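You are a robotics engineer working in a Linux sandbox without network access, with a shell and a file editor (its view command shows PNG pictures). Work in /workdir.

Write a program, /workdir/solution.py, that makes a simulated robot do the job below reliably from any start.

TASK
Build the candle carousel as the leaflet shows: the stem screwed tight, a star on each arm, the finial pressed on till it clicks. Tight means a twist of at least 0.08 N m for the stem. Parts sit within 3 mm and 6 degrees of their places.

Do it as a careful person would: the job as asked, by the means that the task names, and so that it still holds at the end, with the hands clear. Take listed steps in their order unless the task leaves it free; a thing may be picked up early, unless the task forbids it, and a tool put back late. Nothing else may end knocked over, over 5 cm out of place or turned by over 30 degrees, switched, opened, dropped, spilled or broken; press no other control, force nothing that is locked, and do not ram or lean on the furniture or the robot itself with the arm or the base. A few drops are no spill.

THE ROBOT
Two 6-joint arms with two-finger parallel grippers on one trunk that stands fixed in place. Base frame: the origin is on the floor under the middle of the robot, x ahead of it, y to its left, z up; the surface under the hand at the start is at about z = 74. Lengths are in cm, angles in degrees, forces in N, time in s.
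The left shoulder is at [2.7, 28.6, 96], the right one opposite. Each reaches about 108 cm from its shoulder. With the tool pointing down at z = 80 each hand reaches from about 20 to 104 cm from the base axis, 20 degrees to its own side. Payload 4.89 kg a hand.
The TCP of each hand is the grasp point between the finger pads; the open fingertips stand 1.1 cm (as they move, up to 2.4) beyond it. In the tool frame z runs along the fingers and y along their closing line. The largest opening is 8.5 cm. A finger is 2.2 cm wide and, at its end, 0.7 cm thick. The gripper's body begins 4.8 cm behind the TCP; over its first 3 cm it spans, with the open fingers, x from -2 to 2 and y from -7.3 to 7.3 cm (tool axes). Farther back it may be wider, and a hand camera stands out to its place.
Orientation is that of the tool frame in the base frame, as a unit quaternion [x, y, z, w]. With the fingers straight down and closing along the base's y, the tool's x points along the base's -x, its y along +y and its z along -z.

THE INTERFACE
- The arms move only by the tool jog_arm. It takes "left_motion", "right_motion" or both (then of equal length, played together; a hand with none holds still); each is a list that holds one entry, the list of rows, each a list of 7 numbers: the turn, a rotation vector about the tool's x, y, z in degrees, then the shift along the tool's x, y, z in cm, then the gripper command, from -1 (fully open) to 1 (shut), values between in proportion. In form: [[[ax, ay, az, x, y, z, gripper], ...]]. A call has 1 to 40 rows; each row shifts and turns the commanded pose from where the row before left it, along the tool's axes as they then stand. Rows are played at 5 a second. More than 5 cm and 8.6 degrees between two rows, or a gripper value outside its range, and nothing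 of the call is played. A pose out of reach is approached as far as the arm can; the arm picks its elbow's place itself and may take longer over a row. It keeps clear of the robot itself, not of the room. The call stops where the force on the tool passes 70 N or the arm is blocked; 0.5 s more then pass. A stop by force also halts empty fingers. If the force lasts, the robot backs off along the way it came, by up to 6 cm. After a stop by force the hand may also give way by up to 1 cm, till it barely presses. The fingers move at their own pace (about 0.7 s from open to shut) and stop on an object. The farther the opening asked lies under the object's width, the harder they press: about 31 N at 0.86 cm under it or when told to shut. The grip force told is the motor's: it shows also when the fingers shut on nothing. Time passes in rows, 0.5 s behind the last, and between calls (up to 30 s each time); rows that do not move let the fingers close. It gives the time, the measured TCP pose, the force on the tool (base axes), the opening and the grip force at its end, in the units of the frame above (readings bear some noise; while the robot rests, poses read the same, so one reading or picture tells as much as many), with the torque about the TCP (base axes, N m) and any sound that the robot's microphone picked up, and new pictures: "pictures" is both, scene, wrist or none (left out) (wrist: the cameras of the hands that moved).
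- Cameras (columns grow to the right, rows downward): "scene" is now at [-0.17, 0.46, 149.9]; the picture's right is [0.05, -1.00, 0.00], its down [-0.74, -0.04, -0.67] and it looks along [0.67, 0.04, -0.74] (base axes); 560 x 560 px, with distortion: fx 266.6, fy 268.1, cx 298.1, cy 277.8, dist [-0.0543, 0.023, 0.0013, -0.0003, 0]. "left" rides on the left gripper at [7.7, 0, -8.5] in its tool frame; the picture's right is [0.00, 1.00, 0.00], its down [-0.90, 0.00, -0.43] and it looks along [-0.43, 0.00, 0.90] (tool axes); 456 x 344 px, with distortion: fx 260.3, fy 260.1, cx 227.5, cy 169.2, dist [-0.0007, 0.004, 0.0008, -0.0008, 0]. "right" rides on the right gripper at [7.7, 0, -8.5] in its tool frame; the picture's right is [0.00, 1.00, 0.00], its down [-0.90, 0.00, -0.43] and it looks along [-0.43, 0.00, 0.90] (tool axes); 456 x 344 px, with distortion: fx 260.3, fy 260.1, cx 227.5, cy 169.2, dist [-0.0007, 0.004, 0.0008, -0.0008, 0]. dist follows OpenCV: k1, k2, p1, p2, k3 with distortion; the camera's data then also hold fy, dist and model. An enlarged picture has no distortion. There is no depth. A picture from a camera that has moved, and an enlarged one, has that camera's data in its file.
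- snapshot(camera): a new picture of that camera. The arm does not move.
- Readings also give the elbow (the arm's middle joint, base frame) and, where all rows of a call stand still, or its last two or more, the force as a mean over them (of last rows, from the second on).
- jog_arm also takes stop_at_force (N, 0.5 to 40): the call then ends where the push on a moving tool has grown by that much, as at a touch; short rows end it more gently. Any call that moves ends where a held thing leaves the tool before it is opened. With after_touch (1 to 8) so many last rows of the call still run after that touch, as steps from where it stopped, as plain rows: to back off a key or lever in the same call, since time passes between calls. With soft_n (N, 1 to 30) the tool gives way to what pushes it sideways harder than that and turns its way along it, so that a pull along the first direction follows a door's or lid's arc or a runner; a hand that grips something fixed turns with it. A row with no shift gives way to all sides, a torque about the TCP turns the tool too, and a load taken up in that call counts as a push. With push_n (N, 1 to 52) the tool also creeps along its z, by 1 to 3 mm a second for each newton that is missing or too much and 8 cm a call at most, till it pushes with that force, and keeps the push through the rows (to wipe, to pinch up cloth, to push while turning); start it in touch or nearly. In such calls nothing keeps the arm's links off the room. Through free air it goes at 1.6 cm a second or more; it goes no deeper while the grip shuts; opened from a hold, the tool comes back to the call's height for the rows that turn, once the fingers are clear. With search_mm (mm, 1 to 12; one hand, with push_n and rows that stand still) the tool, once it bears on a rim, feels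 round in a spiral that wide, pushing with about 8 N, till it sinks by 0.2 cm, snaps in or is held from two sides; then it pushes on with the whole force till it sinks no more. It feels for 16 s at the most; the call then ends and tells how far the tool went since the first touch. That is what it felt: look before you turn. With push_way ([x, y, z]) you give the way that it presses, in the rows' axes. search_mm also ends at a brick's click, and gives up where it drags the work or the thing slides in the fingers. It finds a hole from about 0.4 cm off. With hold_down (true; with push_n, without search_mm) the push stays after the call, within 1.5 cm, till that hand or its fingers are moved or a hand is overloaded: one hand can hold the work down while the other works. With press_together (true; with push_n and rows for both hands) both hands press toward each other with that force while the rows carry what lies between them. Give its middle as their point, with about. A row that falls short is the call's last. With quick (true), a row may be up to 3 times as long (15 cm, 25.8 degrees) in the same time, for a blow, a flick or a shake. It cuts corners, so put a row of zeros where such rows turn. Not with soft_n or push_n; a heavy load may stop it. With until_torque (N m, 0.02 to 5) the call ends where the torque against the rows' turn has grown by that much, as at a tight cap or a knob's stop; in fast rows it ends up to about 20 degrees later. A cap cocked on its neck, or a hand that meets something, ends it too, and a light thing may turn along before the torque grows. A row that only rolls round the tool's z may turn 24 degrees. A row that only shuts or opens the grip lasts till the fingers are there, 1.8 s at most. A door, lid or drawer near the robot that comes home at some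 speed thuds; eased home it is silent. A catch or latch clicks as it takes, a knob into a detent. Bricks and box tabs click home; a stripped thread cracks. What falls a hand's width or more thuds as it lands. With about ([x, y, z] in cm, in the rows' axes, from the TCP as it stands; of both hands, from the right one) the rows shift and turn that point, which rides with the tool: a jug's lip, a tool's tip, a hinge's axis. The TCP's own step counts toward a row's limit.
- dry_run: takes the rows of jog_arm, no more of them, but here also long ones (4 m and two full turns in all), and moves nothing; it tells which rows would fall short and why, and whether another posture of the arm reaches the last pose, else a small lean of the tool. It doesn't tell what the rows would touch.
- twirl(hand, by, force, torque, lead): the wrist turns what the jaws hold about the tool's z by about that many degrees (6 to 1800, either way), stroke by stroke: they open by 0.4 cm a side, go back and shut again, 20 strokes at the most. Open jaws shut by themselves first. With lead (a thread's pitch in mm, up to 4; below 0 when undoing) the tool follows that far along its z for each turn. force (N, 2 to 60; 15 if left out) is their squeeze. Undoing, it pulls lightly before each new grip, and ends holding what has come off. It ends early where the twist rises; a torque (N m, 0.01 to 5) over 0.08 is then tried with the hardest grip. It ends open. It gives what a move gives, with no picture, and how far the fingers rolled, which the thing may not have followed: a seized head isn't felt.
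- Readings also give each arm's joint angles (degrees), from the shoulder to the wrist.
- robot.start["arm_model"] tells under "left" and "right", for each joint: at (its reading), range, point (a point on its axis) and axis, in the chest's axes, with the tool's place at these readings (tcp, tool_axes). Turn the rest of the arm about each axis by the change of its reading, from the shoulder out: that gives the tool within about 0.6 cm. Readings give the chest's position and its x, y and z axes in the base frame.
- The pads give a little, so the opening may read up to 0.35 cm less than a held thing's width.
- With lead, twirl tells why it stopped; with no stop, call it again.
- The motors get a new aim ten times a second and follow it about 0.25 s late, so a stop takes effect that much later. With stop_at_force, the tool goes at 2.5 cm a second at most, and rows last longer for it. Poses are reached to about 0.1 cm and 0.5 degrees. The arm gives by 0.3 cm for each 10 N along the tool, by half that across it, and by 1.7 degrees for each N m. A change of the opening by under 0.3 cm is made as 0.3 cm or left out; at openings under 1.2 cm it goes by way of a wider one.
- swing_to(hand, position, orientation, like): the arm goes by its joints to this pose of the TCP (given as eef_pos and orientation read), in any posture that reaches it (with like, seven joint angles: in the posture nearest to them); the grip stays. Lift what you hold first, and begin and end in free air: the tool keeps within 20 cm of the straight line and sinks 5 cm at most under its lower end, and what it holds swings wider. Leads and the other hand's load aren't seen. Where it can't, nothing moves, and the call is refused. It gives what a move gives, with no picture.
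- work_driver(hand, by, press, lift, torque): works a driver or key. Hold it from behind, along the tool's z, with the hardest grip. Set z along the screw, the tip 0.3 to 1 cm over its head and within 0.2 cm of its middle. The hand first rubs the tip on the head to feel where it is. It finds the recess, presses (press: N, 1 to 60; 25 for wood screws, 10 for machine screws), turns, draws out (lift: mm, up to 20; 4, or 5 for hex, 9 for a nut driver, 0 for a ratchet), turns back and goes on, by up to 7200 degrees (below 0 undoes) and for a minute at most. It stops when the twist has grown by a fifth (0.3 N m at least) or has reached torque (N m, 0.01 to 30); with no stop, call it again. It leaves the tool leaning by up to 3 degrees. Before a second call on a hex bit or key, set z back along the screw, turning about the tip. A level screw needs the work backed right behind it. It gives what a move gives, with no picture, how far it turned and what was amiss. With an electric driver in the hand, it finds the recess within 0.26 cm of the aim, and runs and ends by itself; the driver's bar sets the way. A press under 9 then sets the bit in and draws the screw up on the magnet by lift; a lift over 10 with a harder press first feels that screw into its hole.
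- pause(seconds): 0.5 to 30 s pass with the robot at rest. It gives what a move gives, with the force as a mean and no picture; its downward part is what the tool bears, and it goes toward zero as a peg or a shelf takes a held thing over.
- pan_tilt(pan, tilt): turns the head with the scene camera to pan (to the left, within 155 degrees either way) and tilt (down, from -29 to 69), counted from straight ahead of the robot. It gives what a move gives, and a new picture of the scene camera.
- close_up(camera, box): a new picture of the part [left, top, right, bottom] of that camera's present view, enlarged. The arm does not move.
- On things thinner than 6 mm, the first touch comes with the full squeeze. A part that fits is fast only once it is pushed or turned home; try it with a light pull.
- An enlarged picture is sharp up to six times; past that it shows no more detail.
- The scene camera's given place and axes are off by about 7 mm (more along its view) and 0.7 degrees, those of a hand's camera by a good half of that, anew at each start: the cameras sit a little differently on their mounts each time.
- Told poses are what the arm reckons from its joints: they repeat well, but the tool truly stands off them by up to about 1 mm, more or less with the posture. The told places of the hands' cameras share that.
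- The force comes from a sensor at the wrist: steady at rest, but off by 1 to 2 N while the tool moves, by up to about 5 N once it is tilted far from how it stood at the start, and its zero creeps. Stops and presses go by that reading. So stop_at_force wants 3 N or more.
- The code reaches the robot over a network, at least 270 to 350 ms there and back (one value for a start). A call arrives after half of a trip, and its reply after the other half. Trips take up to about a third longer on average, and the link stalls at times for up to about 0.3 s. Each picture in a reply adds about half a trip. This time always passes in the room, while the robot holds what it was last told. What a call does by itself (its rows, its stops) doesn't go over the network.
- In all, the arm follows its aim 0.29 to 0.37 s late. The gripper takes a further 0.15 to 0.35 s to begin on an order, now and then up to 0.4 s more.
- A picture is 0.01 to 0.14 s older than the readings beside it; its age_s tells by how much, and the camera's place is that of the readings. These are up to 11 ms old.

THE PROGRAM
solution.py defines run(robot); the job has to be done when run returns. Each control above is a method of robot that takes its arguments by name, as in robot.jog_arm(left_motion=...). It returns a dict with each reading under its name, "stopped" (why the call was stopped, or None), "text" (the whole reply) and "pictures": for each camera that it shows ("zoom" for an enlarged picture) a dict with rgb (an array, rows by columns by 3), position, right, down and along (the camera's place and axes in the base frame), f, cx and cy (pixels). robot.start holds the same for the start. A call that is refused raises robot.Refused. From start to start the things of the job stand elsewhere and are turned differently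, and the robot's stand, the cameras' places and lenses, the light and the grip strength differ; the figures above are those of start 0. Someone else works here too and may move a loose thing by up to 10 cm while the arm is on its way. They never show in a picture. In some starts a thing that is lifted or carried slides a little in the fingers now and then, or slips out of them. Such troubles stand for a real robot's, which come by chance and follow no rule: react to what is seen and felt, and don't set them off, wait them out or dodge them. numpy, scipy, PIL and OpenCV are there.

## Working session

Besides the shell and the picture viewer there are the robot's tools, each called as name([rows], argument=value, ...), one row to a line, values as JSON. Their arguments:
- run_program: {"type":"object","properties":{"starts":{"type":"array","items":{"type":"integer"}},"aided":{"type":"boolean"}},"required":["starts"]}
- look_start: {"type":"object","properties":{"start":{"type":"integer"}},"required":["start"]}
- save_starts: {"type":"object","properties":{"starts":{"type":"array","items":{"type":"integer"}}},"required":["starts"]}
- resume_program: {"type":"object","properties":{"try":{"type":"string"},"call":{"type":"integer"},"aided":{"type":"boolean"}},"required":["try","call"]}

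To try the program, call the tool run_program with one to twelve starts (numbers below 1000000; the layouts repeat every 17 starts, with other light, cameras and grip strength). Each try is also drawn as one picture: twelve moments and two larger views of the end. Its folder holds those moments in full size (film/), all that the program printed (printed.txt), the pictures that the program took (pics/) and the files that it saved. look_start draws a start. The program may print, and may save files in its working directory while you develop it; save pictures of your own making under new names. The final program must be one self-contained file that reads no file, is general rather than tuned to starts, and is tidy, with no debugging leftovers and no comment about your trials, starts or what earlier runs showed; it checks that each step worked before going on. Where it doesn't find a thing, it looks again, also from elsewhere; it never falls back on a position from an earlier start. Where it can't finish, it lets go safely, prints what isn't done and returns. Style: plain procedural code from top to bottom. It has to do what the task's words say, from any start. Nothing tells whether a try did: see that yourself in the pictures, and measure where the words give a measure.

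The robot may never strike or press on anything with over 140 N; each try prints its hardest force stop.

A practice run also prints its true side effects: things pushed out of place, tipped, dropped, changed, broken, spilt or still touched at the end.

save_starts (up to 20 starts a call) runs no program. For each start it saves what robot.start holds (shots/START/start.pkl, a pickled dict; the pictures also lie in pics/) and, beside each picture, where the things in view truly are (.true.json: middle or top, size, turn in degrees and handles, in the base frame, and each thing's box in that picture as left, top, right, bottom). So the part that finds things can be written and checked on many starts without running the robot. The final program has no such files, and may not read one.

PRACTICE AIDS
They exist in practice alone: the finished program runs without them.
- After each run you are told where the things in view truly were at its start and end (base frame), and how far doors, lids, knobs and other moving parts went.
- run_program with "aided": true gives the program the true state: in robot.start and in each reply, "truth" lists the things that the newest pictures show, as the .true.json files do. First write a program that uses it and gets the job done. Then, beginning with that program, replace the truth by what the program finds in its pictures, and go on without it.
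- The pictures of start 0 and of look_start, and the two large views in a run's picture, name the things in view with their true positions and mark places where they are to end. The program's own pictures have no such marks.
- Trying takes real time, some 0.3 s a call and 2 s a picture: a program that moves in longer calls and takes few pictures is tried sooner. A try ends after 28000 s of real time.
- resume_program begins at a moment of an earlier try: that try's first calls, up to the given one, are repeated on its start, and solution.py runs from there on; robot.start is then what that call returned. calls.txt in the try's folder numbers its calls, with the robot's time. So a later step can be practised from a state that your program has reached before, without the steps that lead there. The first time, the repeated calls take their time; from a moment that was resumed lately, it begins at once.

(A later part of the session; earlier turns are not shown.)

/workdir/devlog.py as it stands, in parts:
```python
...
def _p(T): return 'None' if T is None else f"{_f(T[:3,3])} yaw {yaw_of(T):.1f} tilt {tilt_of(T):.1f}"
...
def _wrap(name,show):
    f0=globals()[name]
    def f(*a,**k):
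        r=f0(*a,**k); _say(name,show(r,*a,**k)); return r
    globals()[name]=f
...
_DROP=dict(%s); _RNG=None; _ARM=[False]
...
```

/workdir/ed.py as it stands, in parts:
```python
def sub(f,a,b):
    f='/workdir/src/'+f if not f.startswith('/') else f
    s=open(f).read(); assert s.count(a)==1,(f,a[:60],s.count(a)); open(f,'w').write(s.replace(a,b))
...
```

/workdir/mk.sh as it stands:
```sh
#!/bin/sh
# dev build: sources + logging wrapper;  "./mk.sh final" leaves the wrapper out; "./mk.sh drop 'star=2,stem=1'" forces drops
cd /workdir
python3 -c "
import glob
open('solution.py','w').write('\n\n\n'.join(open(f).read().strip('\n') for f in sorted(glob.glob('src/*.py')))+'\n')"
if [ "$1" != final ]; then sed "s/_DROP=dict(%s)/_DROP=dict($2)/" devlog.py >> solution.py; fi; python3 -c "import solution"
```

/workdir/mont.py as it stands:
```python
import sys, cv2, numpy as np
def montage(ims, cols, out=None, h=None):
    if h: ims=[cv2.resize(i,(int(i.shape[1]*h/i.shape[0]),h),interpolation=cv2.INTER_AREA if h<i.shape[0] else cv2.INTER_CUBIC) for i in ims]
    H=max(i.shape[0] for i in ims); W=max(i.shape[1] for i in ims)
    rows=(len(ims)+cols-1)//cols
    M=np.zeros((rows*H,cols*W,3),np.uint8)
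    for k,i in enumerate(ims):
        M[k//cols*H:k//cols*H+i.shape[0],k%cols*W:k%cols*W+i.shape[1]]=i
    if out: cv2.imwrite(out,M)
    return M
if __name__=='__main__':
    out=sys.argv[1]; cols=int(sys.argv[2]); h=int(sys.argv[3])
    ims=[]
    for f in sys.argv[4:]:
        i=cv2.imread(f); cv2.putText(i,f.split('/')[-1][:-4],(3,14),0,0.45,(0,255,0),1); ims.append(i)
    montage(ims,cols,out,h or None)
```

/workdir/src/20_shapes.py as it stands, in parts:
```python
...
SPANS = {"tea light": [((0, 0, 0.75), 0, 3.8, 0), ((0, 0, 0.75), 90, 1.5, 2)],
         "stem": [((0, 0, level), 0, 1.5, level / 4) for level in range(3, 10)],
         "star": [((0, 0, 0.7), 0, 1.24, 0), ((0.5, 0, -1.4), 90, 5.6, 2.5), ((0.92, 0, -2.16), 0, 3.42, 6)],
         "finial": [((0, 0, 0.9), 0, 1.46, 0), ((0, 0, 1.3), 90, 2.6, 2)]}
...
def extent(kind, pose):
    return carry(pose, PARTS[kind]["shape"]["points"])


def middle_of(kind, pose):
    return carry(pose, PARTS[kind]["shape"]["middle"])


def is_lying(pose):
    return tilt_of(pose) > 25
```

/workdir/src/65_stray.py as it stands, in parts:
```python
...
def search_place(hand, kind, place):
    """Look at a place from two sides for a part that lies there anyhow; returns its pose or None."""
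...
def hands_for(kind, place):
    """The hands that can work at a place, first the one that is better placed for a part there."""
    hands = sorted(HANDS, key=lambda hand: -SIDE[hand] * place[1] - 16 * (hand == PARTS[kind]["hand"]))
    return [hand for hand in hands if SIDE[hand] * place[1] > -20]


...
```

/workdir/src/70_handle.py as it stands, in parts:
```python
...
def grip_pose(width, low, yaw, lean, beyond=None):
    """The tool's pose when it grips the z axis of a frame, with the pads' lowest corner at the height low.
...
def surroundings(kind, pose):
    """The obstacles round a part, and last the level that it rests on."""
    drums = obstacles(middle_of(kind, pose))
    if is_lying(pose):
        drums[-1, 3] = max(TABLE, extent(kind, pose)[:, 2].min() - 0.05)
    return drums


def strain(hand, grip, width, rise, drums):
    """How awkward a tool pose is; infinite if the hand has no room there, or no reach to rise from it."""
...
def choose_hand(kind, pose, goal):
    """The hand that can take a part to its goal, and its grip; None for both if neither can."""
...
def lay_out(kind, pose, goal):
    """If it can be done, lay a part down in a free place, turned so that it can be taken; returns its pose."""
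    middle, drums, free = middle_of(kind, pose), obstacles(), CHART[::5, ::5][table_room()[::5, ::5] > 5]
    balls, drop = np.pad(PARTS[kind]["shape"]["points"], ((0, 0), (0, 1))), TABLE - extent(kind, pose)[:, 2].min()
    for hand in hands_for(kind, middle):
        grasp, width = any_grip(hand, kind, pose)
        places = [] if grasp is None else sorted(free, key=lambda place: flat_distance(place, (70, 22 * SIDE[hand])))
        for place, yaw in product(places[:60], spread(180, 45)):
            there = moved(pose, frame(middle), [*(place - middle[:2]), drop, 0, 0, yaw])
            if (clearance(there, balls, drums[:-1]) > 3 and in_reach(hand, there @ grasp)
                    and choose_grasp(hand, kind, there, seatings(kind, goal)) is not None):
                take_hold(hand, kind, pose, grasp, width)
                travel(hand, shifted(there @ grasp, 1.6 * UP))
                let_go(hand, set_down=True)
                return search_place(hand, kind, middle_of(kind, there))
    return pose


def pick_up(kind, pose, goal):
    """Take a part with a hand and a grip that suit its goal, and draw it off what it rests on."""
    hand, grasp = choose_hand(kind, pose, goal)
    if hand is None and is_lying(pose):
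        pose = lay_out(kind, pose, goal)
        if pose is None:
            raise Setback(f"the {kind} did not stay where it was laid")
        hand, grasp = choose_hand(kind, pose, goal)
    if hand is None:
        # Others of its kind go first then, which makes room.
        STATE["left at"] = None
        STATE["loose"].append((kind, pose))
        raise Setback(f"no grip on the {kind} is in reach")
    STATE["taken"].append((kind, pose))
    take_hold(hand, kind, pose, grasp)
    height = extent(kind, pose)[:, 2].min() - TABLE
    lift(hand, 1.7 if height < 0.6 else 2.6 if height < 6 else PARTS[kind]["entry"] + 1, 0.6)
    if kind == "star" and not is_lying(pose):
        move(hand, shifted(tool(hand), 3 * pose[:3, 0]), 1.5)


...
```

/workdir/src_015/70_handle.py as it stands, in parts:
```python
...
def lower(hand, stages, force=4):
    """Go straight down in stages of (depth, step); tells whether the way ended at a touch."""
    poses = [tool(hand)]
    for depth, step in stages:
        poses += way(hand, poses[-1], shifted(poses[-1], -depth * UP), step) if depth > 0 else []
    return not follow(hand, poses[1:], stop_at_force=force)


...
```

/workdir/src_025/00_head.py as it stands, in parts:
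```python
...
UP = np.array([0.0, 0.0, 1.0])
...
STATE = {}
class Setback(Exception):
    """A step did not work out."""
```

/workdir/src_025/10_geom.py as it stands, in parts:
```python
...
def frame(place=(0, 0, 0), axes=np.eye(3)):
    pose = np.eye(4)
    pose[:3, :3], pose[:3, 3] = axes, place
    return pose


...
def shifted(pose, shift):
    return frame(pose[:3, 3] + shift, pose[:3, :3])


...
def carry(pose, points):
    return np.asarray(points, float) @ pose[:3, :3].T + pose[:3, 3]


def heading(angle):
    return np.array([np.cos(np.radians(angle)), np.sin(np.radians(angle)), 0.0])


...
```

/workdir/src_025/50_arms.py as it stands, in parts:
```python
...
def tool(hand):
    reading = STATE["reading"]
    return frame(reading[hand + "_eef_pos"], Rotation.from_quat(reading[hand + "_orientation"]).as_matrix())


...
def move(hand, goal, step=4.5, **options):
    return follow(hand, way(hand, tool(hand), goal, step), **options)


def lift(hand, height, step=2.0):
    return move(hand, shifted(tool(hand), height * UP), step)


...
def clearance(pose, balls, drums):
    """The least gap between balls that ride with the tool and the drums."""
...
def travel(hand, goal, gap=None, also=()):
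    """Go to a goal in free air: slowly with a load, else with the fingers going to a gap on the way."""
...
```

```bash
cd /workdir && cat devlog.py && cat lg.sh show.py ld.py && ls runs | tail -30
```

```text
# ======== development wrapper
import pickle as _pk, time as _tm, traceback as _tb, sys as _sys
_REC=dict(calls=[],fits=[]); _LOG=[]
def _say(*a):
    _LOG.append(f"[{len(_REC['calls'])}|{STATE['reading'].get('time')}] "+' '.join(str(x) for x in a))
def _f(v,n=2): return '('+' '.join(f'{x:.{n}f}' for x in np.ravel(v))+')'
def _p(T): return 'None' if T is None else f"{_f(T[:3,3])} yaw {yaw_of(T):.1f} tilt {tilt_of(T):.1f}"
_call=call
def call(control,**a):
    r=_call(control,**a)
    _REC['calls'].append((control,a,r))
    ex=[l[:200] for l in r['text'].split('\n') if not l.startswith(('left_','right_','chest','head','time','left joints','right joints','taken','stopped in row'))]
    if control in('twirl','pause') or (control=='jog_arm' and (r['stopped'] or ex)):
        h=a.get('hand') or ('left' if 'left_motion' in a else 'right')
        _say('   ',control,h[0],_f(r[h+'_eef_pos']),'F',_f(r[h+'_wrist_force'],1),'gap',r[h+'_finger_gap'],(r['stopped'] or '')[:90],ex or '')
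    return r
_match=match
def match(shape,view,guesses,reach,slack,about=None,tries=3):
    t=_tm.time(); pose,score=_match(shape,view,guesses,reach,slack,about,tries)
    kind=next((k for k,p in PARTS.items() if p['shape'] is shape),'pads')
    _REC['fits'].append(dict(call=len(_REC['calls']),kind=kind,camera=view['camera'],boxes=view['boxes'],screens=view['screens'],guess=guesses[0],pose=pose,score=score,by=_sys._getframe(1).f_code.co_name))
    d=inv(guesses[0])@pose
    _say('  ',_sys._getframe(1).f_code.co_name,kind,f'{score:.2f}',_p(pose),'d',_f(pose[:3,3]-guesses[0][:3,3]),_f(turn_vector(d[:3,:3]),1),f'{_tm.time()-t:.1f}s')
    return pose,score
def _wrap(name,show):
    f0=globals()[name]
    def f(*a,**k):
        r=f0(*a,**k); _say(name,show(r,*a,**k)); return r
    globals()[name]=f
_wrap('survey',lambda r,v:' '.join(f"{k[:3]}{_f(p[:2,3],1)}" for k,p in STATE['loose'] if k not in('post','board')))
_wrap('changed_places',lambda r,v:' '.join(_f(p[:2],1) for p in r))
_wrap('search_place',lambda r,h,k,p:_p(r)+' '+h)
_wrap('calibrate',lambda r,h:f"{h} {r} {_f((inv(NOMINAL_MOUNT)@STATE['mount'][h])[:3,3])}")
_wrap('choose_grasp',lambda r,h,k,p,*a,**kw:f"{k} none" if r is None else f"{k} att {_f(attitude(h,p@r),0)} lean {np.degrees(np.arcsin(-r[2,0])):.0f}")
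_wrap('any_grip',lambda r,h,k,p:'none' if r[0] is None else f"{k} att {_f(attitude(h,p@r[0]),0)} w {r[1]:.1f} at {_f(r[0][:3,3])}")
_wrap('crown_turn',lambda r,h:f'{r:.1f}')
_wrap('refit',lambda r,k,s:k)
_wrap('lay_out',lambda r,*a:_p(r))
_wrap('choose_hand',lambda r,*a:r[0])
_wrap('home_in',lambda r,h,g,pt,w:f"miss {_f(carry(g,pt)-carry(tool(h),pt),3)}")
_wrap('is_seated',lambda r,k,p,g:f"{k} {r} d {_f(p[:3,3]-g[:3,3])} tilt {tilt_of(p):.1f} dyaw {wrap(yaw_of(p)-yaw_of(g)):.1f}")
_wrap('set_fingers',lambda r,h,g:f"{g:.1f} -> {opening(h)} F{_f(STATE['reading'][h+'_wrist_force'],1)}")
_DROP=dict(%s); _RNG=None; _ARM=[False]
_hold=take_hold
def take_hold(hand,kind,pose,grasp,width=None):
    _hold(hand,kind,pose,grasp,width)
    ok=_sys._getframe(1).f_code.co_name=='pick_up' and not is_lying(pose) and abs(pose[2,3]-TABLE-PARTS[kind]['rest'])<0.4 and _DROP.get(kind,0)>0 and _RNG.random()<(0.5 if kind in('star','tea light') else 1)
    _ARM[0]=ok and ('move' if _RNG.random()<_DROP.get('lift',0) else 'travel')
_play=play
def play(hand,poses,**o):
    if _sys._getframe(1).f_code.co_name=='make_way': _say('MAKE WAY',hand)
    return _play(hand,poses,**o)
_follow=follow
def follow(hand,poses,**o):
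    if _ARM[0] and STATE['held'][hand] and _sys._getframe(1).f_code.co_name==_ARM[0]:
        how=_ARM[0]; _ARM[0]=False; kind=STATE['held'][hand][0]; _DROP[kind]-=1
        k=int(_RNG.integers(1,max(2,len(poses)-3)))
        if how=='move': k=int(_RNG.integers(1,len(poses)+1)); poses=poses+poses[-1:]*3
        else: k=int(_RNG.integers(_DROP.get("from",1),max(1+_DROP.get("from",1),int(len(poses)*0.65))))
        if _RNG.random()<_DROP.get('near',0): k=max(1,len(poses)-int(_RNG.integers(1,9)))
        w=STATE['gripped'][hand]; k0=k
        if k>20: _follow(hand,poses[:k-10]); poses=poses[k-10:]; k=10
        P=poses[:k+3]
        steps=[inv(a)@b for a,b in zip([tool(hand)]+P,P+P[-1:]*4)]
        rows=[[*map(float,turn_vector(s[:3,:3])),*map(float,s[:3,3]),1.0 if i<k-1 or i>k+3 else 1-2*(w+0.5)/OPEN] for i,s in enumerate(steps)]
        call('jog_arm',**{hand+'_motion':[rows]}); set_fingers(hand,0); _say('FORCED DROP',kind,how,k0,_p(tool(hand)))
        check_grip(hand); return False
    return _follow(hand,poses,**o)
_print=print
_retries=with_retries
def with_retries(step,*a):
    try: return _retries(step,*a)
    except Setback:
        if not _DROP or not a or a[0] not in('tea light','star','fan') or any(STATE['held'].values()): raise
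        STATE['left at']=None; print('GAVE UP',a[0])
def print(*a): _say('PRINT',*a); (not _DROP or 'slipped' not in a[0]) and _print(f"t={STATE['reading'].get('time')}",*a)
_run=run
def run(robot):
    global _RNG
    t=_tm.time(); _REC['start']=robot.start; _RNG=np.random.default_rng(int(abs(robot.start['left_eef_pos'][0]*robot.start['right_eef_pos'][1])*100)+int(_tm.time())//600)
    try: _run(robot)
    except Exception: _say(_tb.format_exc()); _print(_tb.format_exc()[-500:])
    _print(f'real {_tm.time()-t:.0f}s')
    if not hasattr(type(robot),'offline'):
        open('log.txt','w').write('\n'.join(_LOG)+'\n'); _pk.dump(_REC,open('rec.pkl','wb'))
if _DROP.get('stop'):
    def _halt(): raise Setback('halt')
    globals()[_DROP['stop']]=_halt
#!/bin/sh
# lg.sh RUN from to : log lines between two call numbers
awk -v a=$2 -v b=$3 -F'[[|]' '$2+0>=a && $2+0<=b' /workdir/runs/$1/log.txt | sed 's/ d (.*s$//; s/stopped in row \([0-9]*\).*/stop \1/; s/|[0-9.]*\] */] /' | cut -c1-${4:-130}
"""dev: python3 show.py RUN call call ... -> v/show.png : the pictures of these fits with the fitted outline"""
from ld import *
def views(run):
    rec=pickle.load(open(f'/workdir/runs/{run}/rec.pkl','rb')); out={}
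    for f in rec['fits']:
        c=rec['calls'][f['call']-1]; pics=c[2]['pictures']; p=pics.get('zoom') or list(pics.values())[0]
        out[f['call']]=(p,f)
    return rec,out
def getview(p,f):
    v=make_view(p,f['camera']); v['boxes']=f['boxes']; v['screens']=f['screens']; return v
if __name__=='__main__':
    rec,V=views(sys.argv[1]); ims=[]
    for a in sys.argv[2:]:
        raw=a.endswith('r'); k=int(a.rstrip('r'))
        if k in V:
            p,f=V[k]; v=getview(p,f)
            im=draw(v,[] if raw else [(PARTS[f['kind']]['shape'],f['pose'])],spacing=5)
            cv2.putText(im,f"{k} {f['kind']} {f['score']:.2f}",(4,16),0,0.55,(0,255,255),1)
        else:
            pics=rec['calls'][k-1][2]['pictures']; p=pics.get('zoom') or list(pics.values())[0]
            im=cv2.convertScaleAbs(p['rgb'][::-1,::-1,::-1],alpha=1.3); cv2.putText(im,f"{k}",(4,16),0,0.55,(0,255,255),1)
        ims.append(im)
    montage(ims,min(3,len(ims)),'/workdir/v/show.png',344)
"""dev: load the sources into this namespace"""
import glob,pickle,sys,time
from mont import montage
exec('\n'.join(open(f).read() for f in sorted(glob.glob('/workdir/src/*.py'))))
np.set_printoptions(precision=2,suppress=True,linewidth=170)
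class Fake:
    class Refused(Exception): pass
    def __init__(s,rec,k=0): s.start=rec['start']; s.calls=rec['calls']; s.k=k
    def __getattr__(s,name):
        def f(**a):
            c=s.calls[s.k]; s.k+=1
            assert c[0]==name,(s.k,c[0],name)
            return c[2]
        return f
def draw(view,items,scale=1,gain=1.3,flip=True,spacing=4):
    im=cv2.convertScaleAbs(view['rgb'][:,:,::-1],alpha=gain)
    im=cv2.resize(im,None,fx=scale,fy=scale,interpolation=cv2.INTER_CUBIC)
    for k,(m,T) in enumerate(items):
        _,px,n=outline(m,T,view,spacing)
        for p in px:
            q=((p+0.5)*scale-0.5).round().astype(int)
            im[q[1]:q[1]+(2 if scale>1 else 1),q[0]:q[0]+(2 if scale>1 else 1)]=[(0,255,0),(255,0,255),(255,255,0)][k%3]
    return im[::-1,::-1].copy() if flip else im
NAMES={'carousel base':'base','red tea light':'tea light','three-armed crown':'crown','star charm':'star','fan wheel':'fan','stem':'stem','finial':'finial'}
def true_pose(t):
    k=NAMES.get(t['name']); c=np.array(t['centre'],float); y=t['yaw']; z=t['foot_top_z'][0]
    if k=='crown': return k,upright([*(c+1.6*heading(y+90))[:2],z],y+270)
    if k=='star': return k,upright([*(c-0.2*heading(y))[:2],t['foot_top_z'][1]-1.4],y)
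    return k,upright([c[0],c[1],z],y+90)
024_start36
024_start37
024_start38
024_start39
024_start40
024_start41
024_start42
024_start43
024_start44
024_start45
025_start35
025_start37
025_start38
025_start46
025_start47
025_start48
025_start49
025_start50
025_start51
025_start52
025_start53
025_start54
026_start55
026_start56
026_start57
026_start58
026_start59
026_start60
026_start61
026_start62
```

```bash
cd /workdir && cat d7.py | head -60; cat t_drops.py; python3 t_drops.py 026 | tail -80
```

```text
from dv import *
import json,glob
for i in range(17):
    s=pickle.load(open(f'shots/{i}/start.pkl','rb'))
    for h in ('left','right'):
        p=s['pictures'][h]
        T=frame(s[h+'_eef_pos'],Rotation.from_quat(s[h+'_orientation']).as_matrix())
        M=np.linalg.inv(T)@told_cam(p)
        th=json.load(open(glob.glob(f'shots/{i}/pics/*{h}*true.json')[0]))['things']
        v=make_view(p,told_cam(p)); rgb=cv2.GaussianBlur(v['rgb'],(0,0),1)+4
        U=np.log(rgb[...,0]/rgb[...,1]);W=np.log(rgb[...,1]/rgb[...,2])
        out=f"{i} {h[0]} f{p['f']} {p['fy']} c{p['cx']},{p['cy']} d{p['dist'][:2]} M{M[:3,3].round(2)} {M[:3,2].round(3)}"
        def at(q):
            x,y=project(v,np.array(q)).round().astype(int)
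            return f"({U[y,x]:.2f},{W[y,x]:.2f},{rgb[y,x].mean():.0f})" if 0<=x<456 and 0<=y<344 else ''
        out+=' tab'+at([66,s[h+'_eef_pos'][1],74])
        for t in th:
            c=np.array(t['centre'])
            if h=='right' and 'tea' in t['name'] and 'red' not in out: out+=' red'+at(c+[0.8,0.5,.7])
            if h=='right' and 'finial' in t['name']: out+=' fin'+at(c)
            if h=='right' and 'stand' in t['name']: out+=' stand'+at([*(c+3.5*heading(t['yaw']))[:2],75.2])
            if h=='left' and 'stem' in t['name']: out+=' stem'+at(c-[0,0,3])
            if h=='left' and 'board' in t['name']: out+=' board'+at([*(c+6.5*heading(t['yaw']))[:2],75.2])
            if h=='left' and 'base' in t['name']: out+=' base'+at([*(c+[-3,3,0])[:2],75])
        print(out)
print([ (t['name'],t['centre'],t['size'],t['yaw'],t['foot_top_z']) for t in th])
"""dev: one line per drop: where it ended and how long the recovery took"""
import sys,re,glob
for d in sorted(glob.glob(f'/workdir/runs/{sys.argv[1]}_start*')):
    L=open(d+'/log.txt').read().split('\n'); out=[]
    idx=[i for i,l in enumerate(L) if 'FORCED DROP' in l or 'left the tool' in l]
    for i in idx:
        m=re.match(r'\[(\d+)\|([\d.]+)\] FORCED DROP (tea light|\w+) \w+ \d+ \(\S+ \S+ (\S+)\)',L[i])
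        k=m.group(3)[:3] if m else 'NAT'; s=''
        for l in L[i+1:]:
            if 'FORCED DROP' in l: s+='>'; break
            if '] lay_out' in l: s+='L'
            if 'PRINT Setback' in l and 'slipped' not in l: s+='!'
            if 'GAVE UP' in l or 'Not done' in l: s+='X'; break
            q=re.search(r'\] search_place \(.*tilt (\d+)',l)
            if q: s+='t'+q.group(1)
            if re.search(r'is_seated .* True',l): break
        out.append(f"{k}@{L[i][1:].split('|')[0]}{'^' if m and float(m.group(4))>(91 if k=='ste' else 86.5) else ''}:{s}")
    print(d.split('_')[-1],' '.join(out))
start55 tea@38:t0 ste@144: cro@220: sta@264:t71 fan@371: fin@412^:t0
start56 ste@103:t87t92L! NAT@301:> cro@302:t0 sta@349:t71!t82! NAT@369:!t82! NAT@579:t87L!!t102!X fan@740: fin@781:t0
start57 tea@59:t1 ste@155: cro@226: sta@269:t92t92L NAT@339:!!!!!X
start58 ste@419:t0 cro@651:! fan@1976^:t0
start59 tea@54:t0 ste@142: cro@220:t11 sta@288:t71t71L fan@390: fin@432:t89
start60 tea@59:t0 ste@148:t92 cro@232: sta@267:!!!!!X
start61 tea@38:t0 ste@150: cro@223^:t6 sta@263:!!!!!X
start62 tea@38: ste@121:t0 cro@199:t9 sta@269:t86L! fan@638: fin@675:
```

```bash
cd /workdir && ./lg.sh 026_start62 255 330 150 | head -90; python3 show.py 026_start62 282r 281r 280r
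```

```text
[255] measure_load star 0.59 (70.96 4.47 85.68) yaw 92.3 tilt 0.2
[255] measure_load star 0.59 (70.96 4.48 85.69) yaw 92.4 tilt 0.3
[255] is_seated star True d (0.05 0.03 -0.26) tilt 0.3 dyaw -0.0
[256] set_fingers 2.2 -> 2.21 F(-0.5 -0.1 0.8)
[258] sight crown 0.47 (71.29 -1.83 85.66) yaw 92.8 tilt 3.0
[259] sight star 0.65 (70.95 4.61 85.86) yaw 92.2 tilt 3.8
[259] is_seated star True d (0.01 -0.01 -0.10) tilt 3.8 dyaw -0.5
[259] choose_grasp star att (-2 -15 1 4) lean 15
[261] sight star 0.53 (93.75 -31.42 80.31) yaw -178.2 tilt 0.1
[261] is_seated star False d (27.88 -26.18 -5.67) tilt 0.1 dyaw -31.0
[261] choose_grasp star att (-1 -15 -2 -7) lean 15
[261] choose_hand right
[264] sight star 0.57 (93.80 -31.38 80.25) yaw -178.3 tilt 0.2
[264] home_in miss (0.044 0.011 -0.080)
[265] set_fingers 0.0 -> 1.2 F(0.0 -0.5 -0.2)
[269] set_fingers 0.0 -> 0.0 F(0.3 -0.6 0.0)
[269] FORCED DROP star travel 4 (84.41 -25.66 85.78) yaw 179.8 tilt 164.7
[270] set_fingers 2.2 -> 2.21 F(0.2 -0.6 -0.2)
[271] PRINT Setback: the star slipped out of the fingers.
[276] changed_places (89.6 -31.6) (88.4 -36.0) (95.6 39.2) (102.8 26.0) (92.4 -5.6)
[276] survey sta(93.8 -38.6) sta(93.6 -31.6) sta(93.4 -24.6) bas(71.2 -1.6) fan(92.4 30.4) fin(79.2 -40.4)
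[278] recognise star 0.60 (89.60 -34.24 74.55) yaw 173.4 tilt 92.4
[278] recognise star 0.55 (89.68 -34.22 74.42) yaw 175.2 tilt 93.2
[280] recognise star 0.62 (89.59 -34.23 74.62) yaw 163.9 tilt 87.4
[280] recognise star 0.60 (89.59 -34.24 74.62) yaw 163.7 tilt 87.3
[282] recognise star 0.63 (89.63 -34.27 74.56) yaw 162.0 tilt 86.5
[282] recognise star 0.58 (89.63 -34.27 74.56) yaw 162.0 tilt 86.4
[282] search_place star 0.62 (89.59 -34.24 74.62) yaw 163.7 tilt 87.3
[282] search_place star 0.63 (89.63 -34.27 74.56) yaw 162.0 tilt 86.5
[282] search_place (89.62 -34.28 74.58) yaw 162.0 tilt 86.6 right
[282] is_seated star False d (23.75 -29.05 -11.39) tilt 86.6 dyaw -50.8
[282] choose_grasp star none
[282] choose_hand None
[282] any_grip none
[282] lay_out (89.62 -34.28 74.58) yaw 162.0 tilt 86.6
[282] choose_grasp star none
[282] choose_hand None
[282] PRINT Setback: no grip on the star is in reach.
[282] choose_grasp star att (-6 -15 -0 -2) lean 15
[284] sight star 0.11 (93.04 -38.38 80.27) yaw -167.0 tilt 0.0
[284] choose_grasp star att (-2 -15 1 4) lean 15
[286] sight star 0.11 (92.74 -31.49 80.30) yaw 162.9 tilt 0.0
[286] choose_grasp star att (3 -15 -0 -1) lean 15
[288] sight star 0.53 (93.53 -24.38 80.32) yaw -178.2 tilt 0.1
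[288] is_seated star False d (27.66 -19.15 -5.66) tilt 0.1 dyaw -31.0
[288] choose_grasp star att (4 -15 -3 -12) lean 15
[288] choose_hand right
[291] sight star 0.56 (93.60 -24.42 80.24) yaw -178.3 tilt 0.2
[291] home_in miss (0.050 0.047 -0.076)
[292] set_fingers 0.0 -> 1.2 F(0.0 -0.2 -0.1)
[296] sight crown 0.52 (71.19 -2.01 85.58) yaw 92.6 tilt 3.7
[297] measure_load star 0.54 (67.65 -9.40 92.63) yaw -146.9 tilt 0.8
[297] measure_load star 0.54 (67.65 -9.40 92.63) yaw -146.9 tilt 0.8
[303] home_in miss (0.071 -0.006 0.081)
[304] jog_arm r (65.53 -5.50 88.55) F (0.7 0.0 0.5) gap 1.2 stop 20
[305] measure_load star 0.55 (65.85 -5.39 85.68) yaw -147.4 tilt 0.6
[305] measure_load star 0.55 (65.87 -5.38 85.66) yaw -147.4 tilt 0.6
[305] is_seated star True d (0.05 -0.03 -0.32) tilt 0.6 dyaw 0.1
[306] set_fingers 2.2 -> 2.21 F(0.3 0.0 -0.5)
[308] sight crown 0.46 (71.27 -1.95 85.60) yaw 92.2 tilt 2.9
[309] sight star 0.63 (65.75 -5.38 85.92) yaw -147.6 tilt 3.4
[309] is_seated star True d (-0.03 -0.03 -0.06) tilt 3.4 dyaw 0.1
[309] choose_grasp star none
[312] survey sta(93.8 -38.6) sta(93.6 -31.6) sta(93.4 -24.6) bas(71.2 -1.6) fan(92.4 30.4) fin(79.2 -40.4)
[312] choose_grasp star att (-6 -15 -0 -2) lean 15
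[314] sight star 0.11 (93.00 -38.25 80.31) yaw 166.6 tilt 0.0
[314] choose_grasp star att (-2 -15 1 4) lean 15
[316] sight star 0.11 (92.77 -31.50 80.28) yaw 167.3 tilt 0.0
[316] choose_grasp star att (3 -15 -0 -1) lean 15
[318] sight star 0.13 (92.50 -24.53 80.27) yaw 166.8 tilt 0.0
[321] survey sta(93.8 -38.6) sta(93.6 -31.6) sta(93.4 -24.6) bas(71.2 -1.6) fan(92.4 30.4) fin(79.2 -40.8)
[321] choose_grasp star att (-6 -15 -0 -2) lean 15
[323] sight star 0.10 (92.98 -38.34 80.29) yaw 162.9 tilt 0.0
[323] choose_grasp star att (-2 -15 1 4) lean 15
[325] sight star 0.11 (92.74 -31.52 80.28) yaw 166.4 tilt 0.0
[325] choose_grasp star att (3 -15 -0 -1) lean 15
[327] sight star 0.12 (92.53 -24.50 80.26) yaw 165.5 tilt 0.0
[330] survey sta(93.8 -38.2) sta(93.6 -31.2) sta(93.4 -24.2) bas(71.2 -2.0) fan(92.4 30.4) fin(79.2 -40.8)
[330] choose_grasp star att (-6 -15 -0 -2) lean 15Traceback (most recent call last):
  File "/workdir/show.py", line 20, in <module>
    pics=rec['calls'][k-1][2]['pictures']; p=pics.get('zoom') or list(pics.values())[0]
                                                                 ~~~~~~~~~~~~~~~~~~~^^^
IndexError: list index out of range
```

View /workdir/v/show.png

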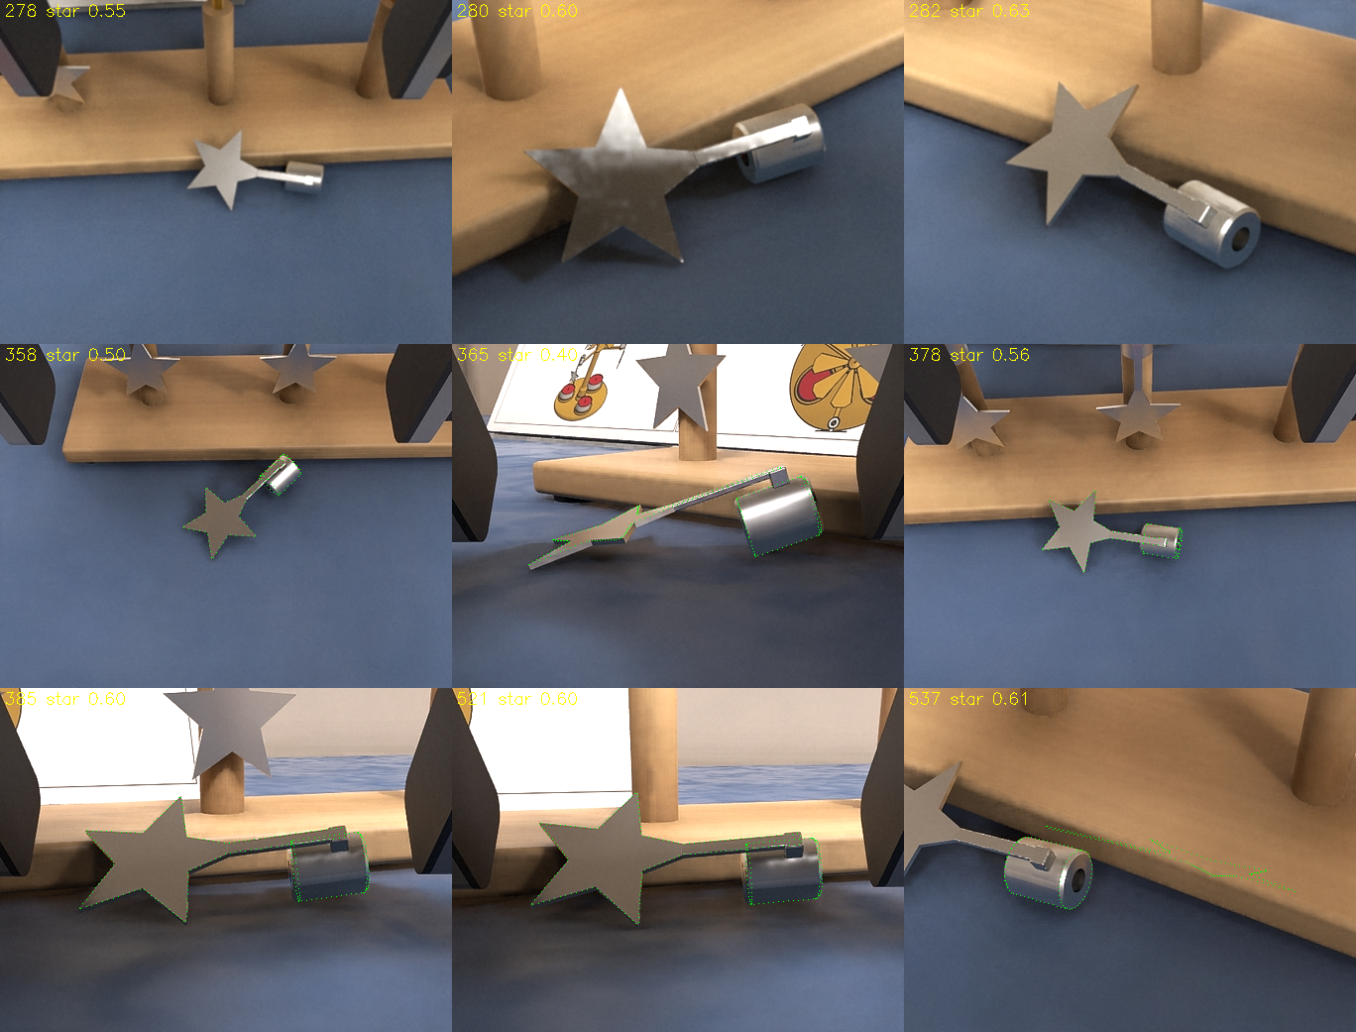

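```bash
cd /workdir && cp -r src src_027pre && cat ed.py && python3 - <<'EOF'
from ed import *
sub('20_shapes.py' if False else 'src/20_shapes.py' if False else '20_shapes.py','''"star": [((0, 0, 0.7), 0, 1.24, 0), ((0.5, 0, -1.4), 90, 5.6, 2.5), ((0.92, 0, -2.16), 0, 3.42, 6)],''','''"star": [((0, 0, 0.7), 0, 1.24, 0)],''')
EOF
grep -n '"star": \[' src/20_shapes.py
```

```text
def sub(f,a,b):
    f='/workdir/src/'+f if not f.startswith('/') else f
    s=open(f).read(); assert s.count(a)==1,(f,a[:60],s.count(a)); open(f,'w').write(s.replace(a,b))
def func(f,name,new):
    import re
    f='/workdir/src/'+f; s=open(f).read()
    m=re.search(r'^def '+name+r'\(.*?(?=^\S|\Z)',s,re.S|re.M) if False else re.search(r'^def '+name+r'\((?:.*\n)(?:(?:[ \t].*)?\n)*',s,re.M)
    assert m,name
    old=m.group(0); tail=old[len(old.rstrip('\n')):]
    open(f,'w').write(s[:m.start()]+(new.strip('\n')+tail if new.strip() else '')+s[m.end():])
128:         "star": [((0, 0, 0.7), 0, 1.24, 0)],
```

```bash
cd /workdir && python3 - <<'EOF'
from ed import *
sub('70_handle.py','''def pick_up(kind, pose, goal):
    """Take a part with a hand and a grip that suit its goal, and draw it off what it rests on."""
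    hand, grasp = choose_hand(kind, pose, goal)
    if hand is None and is_lying(pose):
        pose = lay_out(kind, pose, goal)
        if pose is None:
            raise Setback(f"the {kind} did not stay where it was laid")
        hand, grasp = choose_hand(kind, pose, goal)
''','''def drag_clear(kind, pose):
    """With the shut fingertips on top of it, draw a lying part away from what hems it in; returns its pose."""
    (point, _, width, _), drums = SPANS[kind][0], surroundings(kind, pose)
    balls, top = np.pad(extent(kind, pose), ((0, 0), (0, 1))), frame(carry(pose, point))
    away = max((heading(angle) for angle in range(0, 360, 15)),
               key=lambda out: sum(clearance(frame(far * out), balls, drums[:-1]) for far in (1, 2, 4)))
    hand = hands_for(kind, top[:3, 3])[0]
    presses = [(lean, top @ grip_pose(0, width / 2 + 0.4, yaw, lean))
               for lean in (0, 10, 20, 30, 40) for yaw in range(0, 360, 15)]
    cost, press = min(((lean / 10 + strain(hand, press, 0, 5, drums), press) for lean, press in presses), key=first)
    if cost == np.inf:
        return pose
    travel(hand, shifted(press, 1.5 * UP), 0, also=[(kind, pose)])
    if lower(hand, [(2.3, 0.15)], 3):
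        move(hand, shifted(tool(hand), 4 * away), 0.3, push_n=5, push_way=[*map(float, -tool(hand)[2, :3])])
    lift(hand, 4)
    return search_place(hand, kind, middle_of(kind, pose) + 3 * away)


def pick_up(kind, pose, goal):
    """Take a part with a hand and a grip that suit its goal, and draw it off what it rests on."""
    hand, grasp = choose_hand(kind, pose, goal)
    for _ in range(3):
        if hand is None and kind in SPANS and is_lying(pose):
            STATE["left at"] = pose = lay_out(kind, pose, goal)
            if pose is None:
                raise Setback(f"the {kind} did not stay where it was laid")
            hand, grasp = choose_hand(kind, pose, goal)
''')
sub('70_handle.py','''                return search_place(hand, kind, middle_of(kind, there))
    return pose
''','''                return search_place(hand, kind, middle_of(kind, there))
    return drag_clear(kind, pose)
''')
EOF
sed -n '/^def lay_out/,/^def put_back/p' src/70_handle.py
```

```text
def lay_out(kind, pose, goal):
    """If it can be done, lay a part down in a free place, turned so that it can be taken; returns its pose."""
    middle, drums, free = middle_of(kind, pose), obstacles(), CHART[::5, ::5][table_room()[::5, ::5] > 5]
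    balls, drop = np.pad(PARTS[kind]["shape"]["points"], ((0, 0), (0, 1))), TABLE - extent(kind, pose)[:, 2].min()
    for hand in hands_for(kind, middle):
        grasp, width = any_grip(hand, kind, pose)
        places = [] if grasp is None else sorted(free, key=lambda place: flat_distance(place, (70, 22 * SIDE[hand])))
        for place, yaw in product(places[:60], spread(180, 45)):
            there = moved(pose, frame(middle), [*(place - middle[:2]), drop, 0, 0, yaw])
            if (clearance(there, balls, drums[:-1]) > 3 and in_reach(hand, there @ grasp)
                    and choose_grasp(hand, kind, there, seatings(kind, goal)) is not None):
                take_hold(hand, kind, pose, grasp, width)
                travel(hand, shifted(there @ grasp, 1.6 * UP))
                let_go(hand, set_down=True)
                return search_place(hand, kind, middle_of(kind, there))
    return drag_clear(kind, pose)


def drag_clear(kind, pose):
    """With the shut fingertips on top of it, draw a lying part away from what hems it in; returns its pose."""
    (point, _, width, _), drums = SPANS[kind][0], surroundings(kind, pose)
    balls, top = np.pad(extent(kind, pose), ((0, 0), (0, 1))), frame(carry(pose, point))
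    away = max((heading(angle) for angle in range(0, 360, 15)),
               key=lambda out: sum(clearance(frame(far * out), balls, drums[:-1]) for far in (1, 2, 4)))
    hand = hands_for(kind, top[:3, 3])[0]
    presses = [(lean, top @ grip_pose(0, width / 2 + 0.4, yaw, lean))
               for lean in (0, 10, 20, 30, 40) for yaw in range(0, 360, 15)]
    cost, press = min(((lean / 10 + strain(hand, press, 0, 5, drums), press) for lean, press in presses), key=first)
    if cost == np.inf:
        return pose
    travel(hand, shifted(press, 1.5 * UP), 0, also=[(kind, pose)])
    if lower(hand, [(2.3, 0.15)], 3):
        move(hand, shifted(tool(hand), 4 * away), 0.3, push_n=5, push_way=[*map(float, -tool(hand)[2, :3])])
    lift(hand, 4)
    return search_place(hand, kind, middle_of(kind, pose) + 3 * away)


def pick_up(kind, pose, goal):
    """Take a part with a hand and a grip that suit its goal, and draw it off what it rests on."""
    hand, grasp = choose_hand(kind, pose, goal)
    for _ in range(3):
        if hand is None and kind in SPANS and is_lying(pose):
            STATE["left at"] = pose = lay_out(kind, pose, goal)
            if pose is None:
                raise Setback(f"the {kind} did not stay where it was laid")
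            hand, grasp = choose_hand(kind, pose, goal)
    if hand is None:
        # Others of its kind go first then, which makes room.
        STATE["left at"] = None
        STATE["loose"].append((kind, pose))
        raise Setback(f"no grip on the {kind} is in reach")
    STATE["taken"].append((kind, pose))
    take_hold(hand, kind, pose, grasp)
    height = extent(kind, pose)[:, 2].min() - TABLE
    lift(hand, 1.7 if height < 0.6 else 2.6 if height < 6 else PARTS[kind]["entry"] + 1, 0.6)
    if kind == "star" and not is_lying(pose):
        move(hand, shifted(tool(hand), 3 * pose[:3, 0]), 1.5)


def put_back(hand):
```

```bash
cd /workdir && python3 - <<'EOF'
from ed import *
sub('70_handle.py','''STATE["left at"] = pose = lay_out(kind, pose, goal)''','''pose = lay_out(kind, pose, goal)''')
sub('70_handle.py','''"""If it can be done, lay a part down in a free place, turned so that it can be taken; returns its pose."""''','''"""Lay a part down in a free place, turned so that it can be taken, or else drag it clear; returns its pose."""''')
sub('/workdir/devlog.py',"""_RNG.random()<(0.5 if kind in('star','tea light') else 1)""","""_RNG.random()<(_DROP.get('p',0.5) if kind in('star','tea light') else 1)""")
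sub('/workdir/devlog.py',"""        if _RNG.random()<_DROP.get('near',0)""","""        if how!='move' and 'to' in _DROP: k=int(_RNG.integers(1,_DROP['to']+1))
        if _RNG.random()<_DROP.get('near',0)""")
sub('/workdir/devlog.py',"""_wrap('lay_out',""","""_wrap('drag_clear',lambda r,k,p:f'{_p(p)} -> {_p(r)}')
_wrap('lay_out',""")
EOF
./mk.sh drop "lift=0.15,star=3,p=1,to=4,stop='place_fan'" && awk 'length>120' src/*.py
```

```text
(no output)
```

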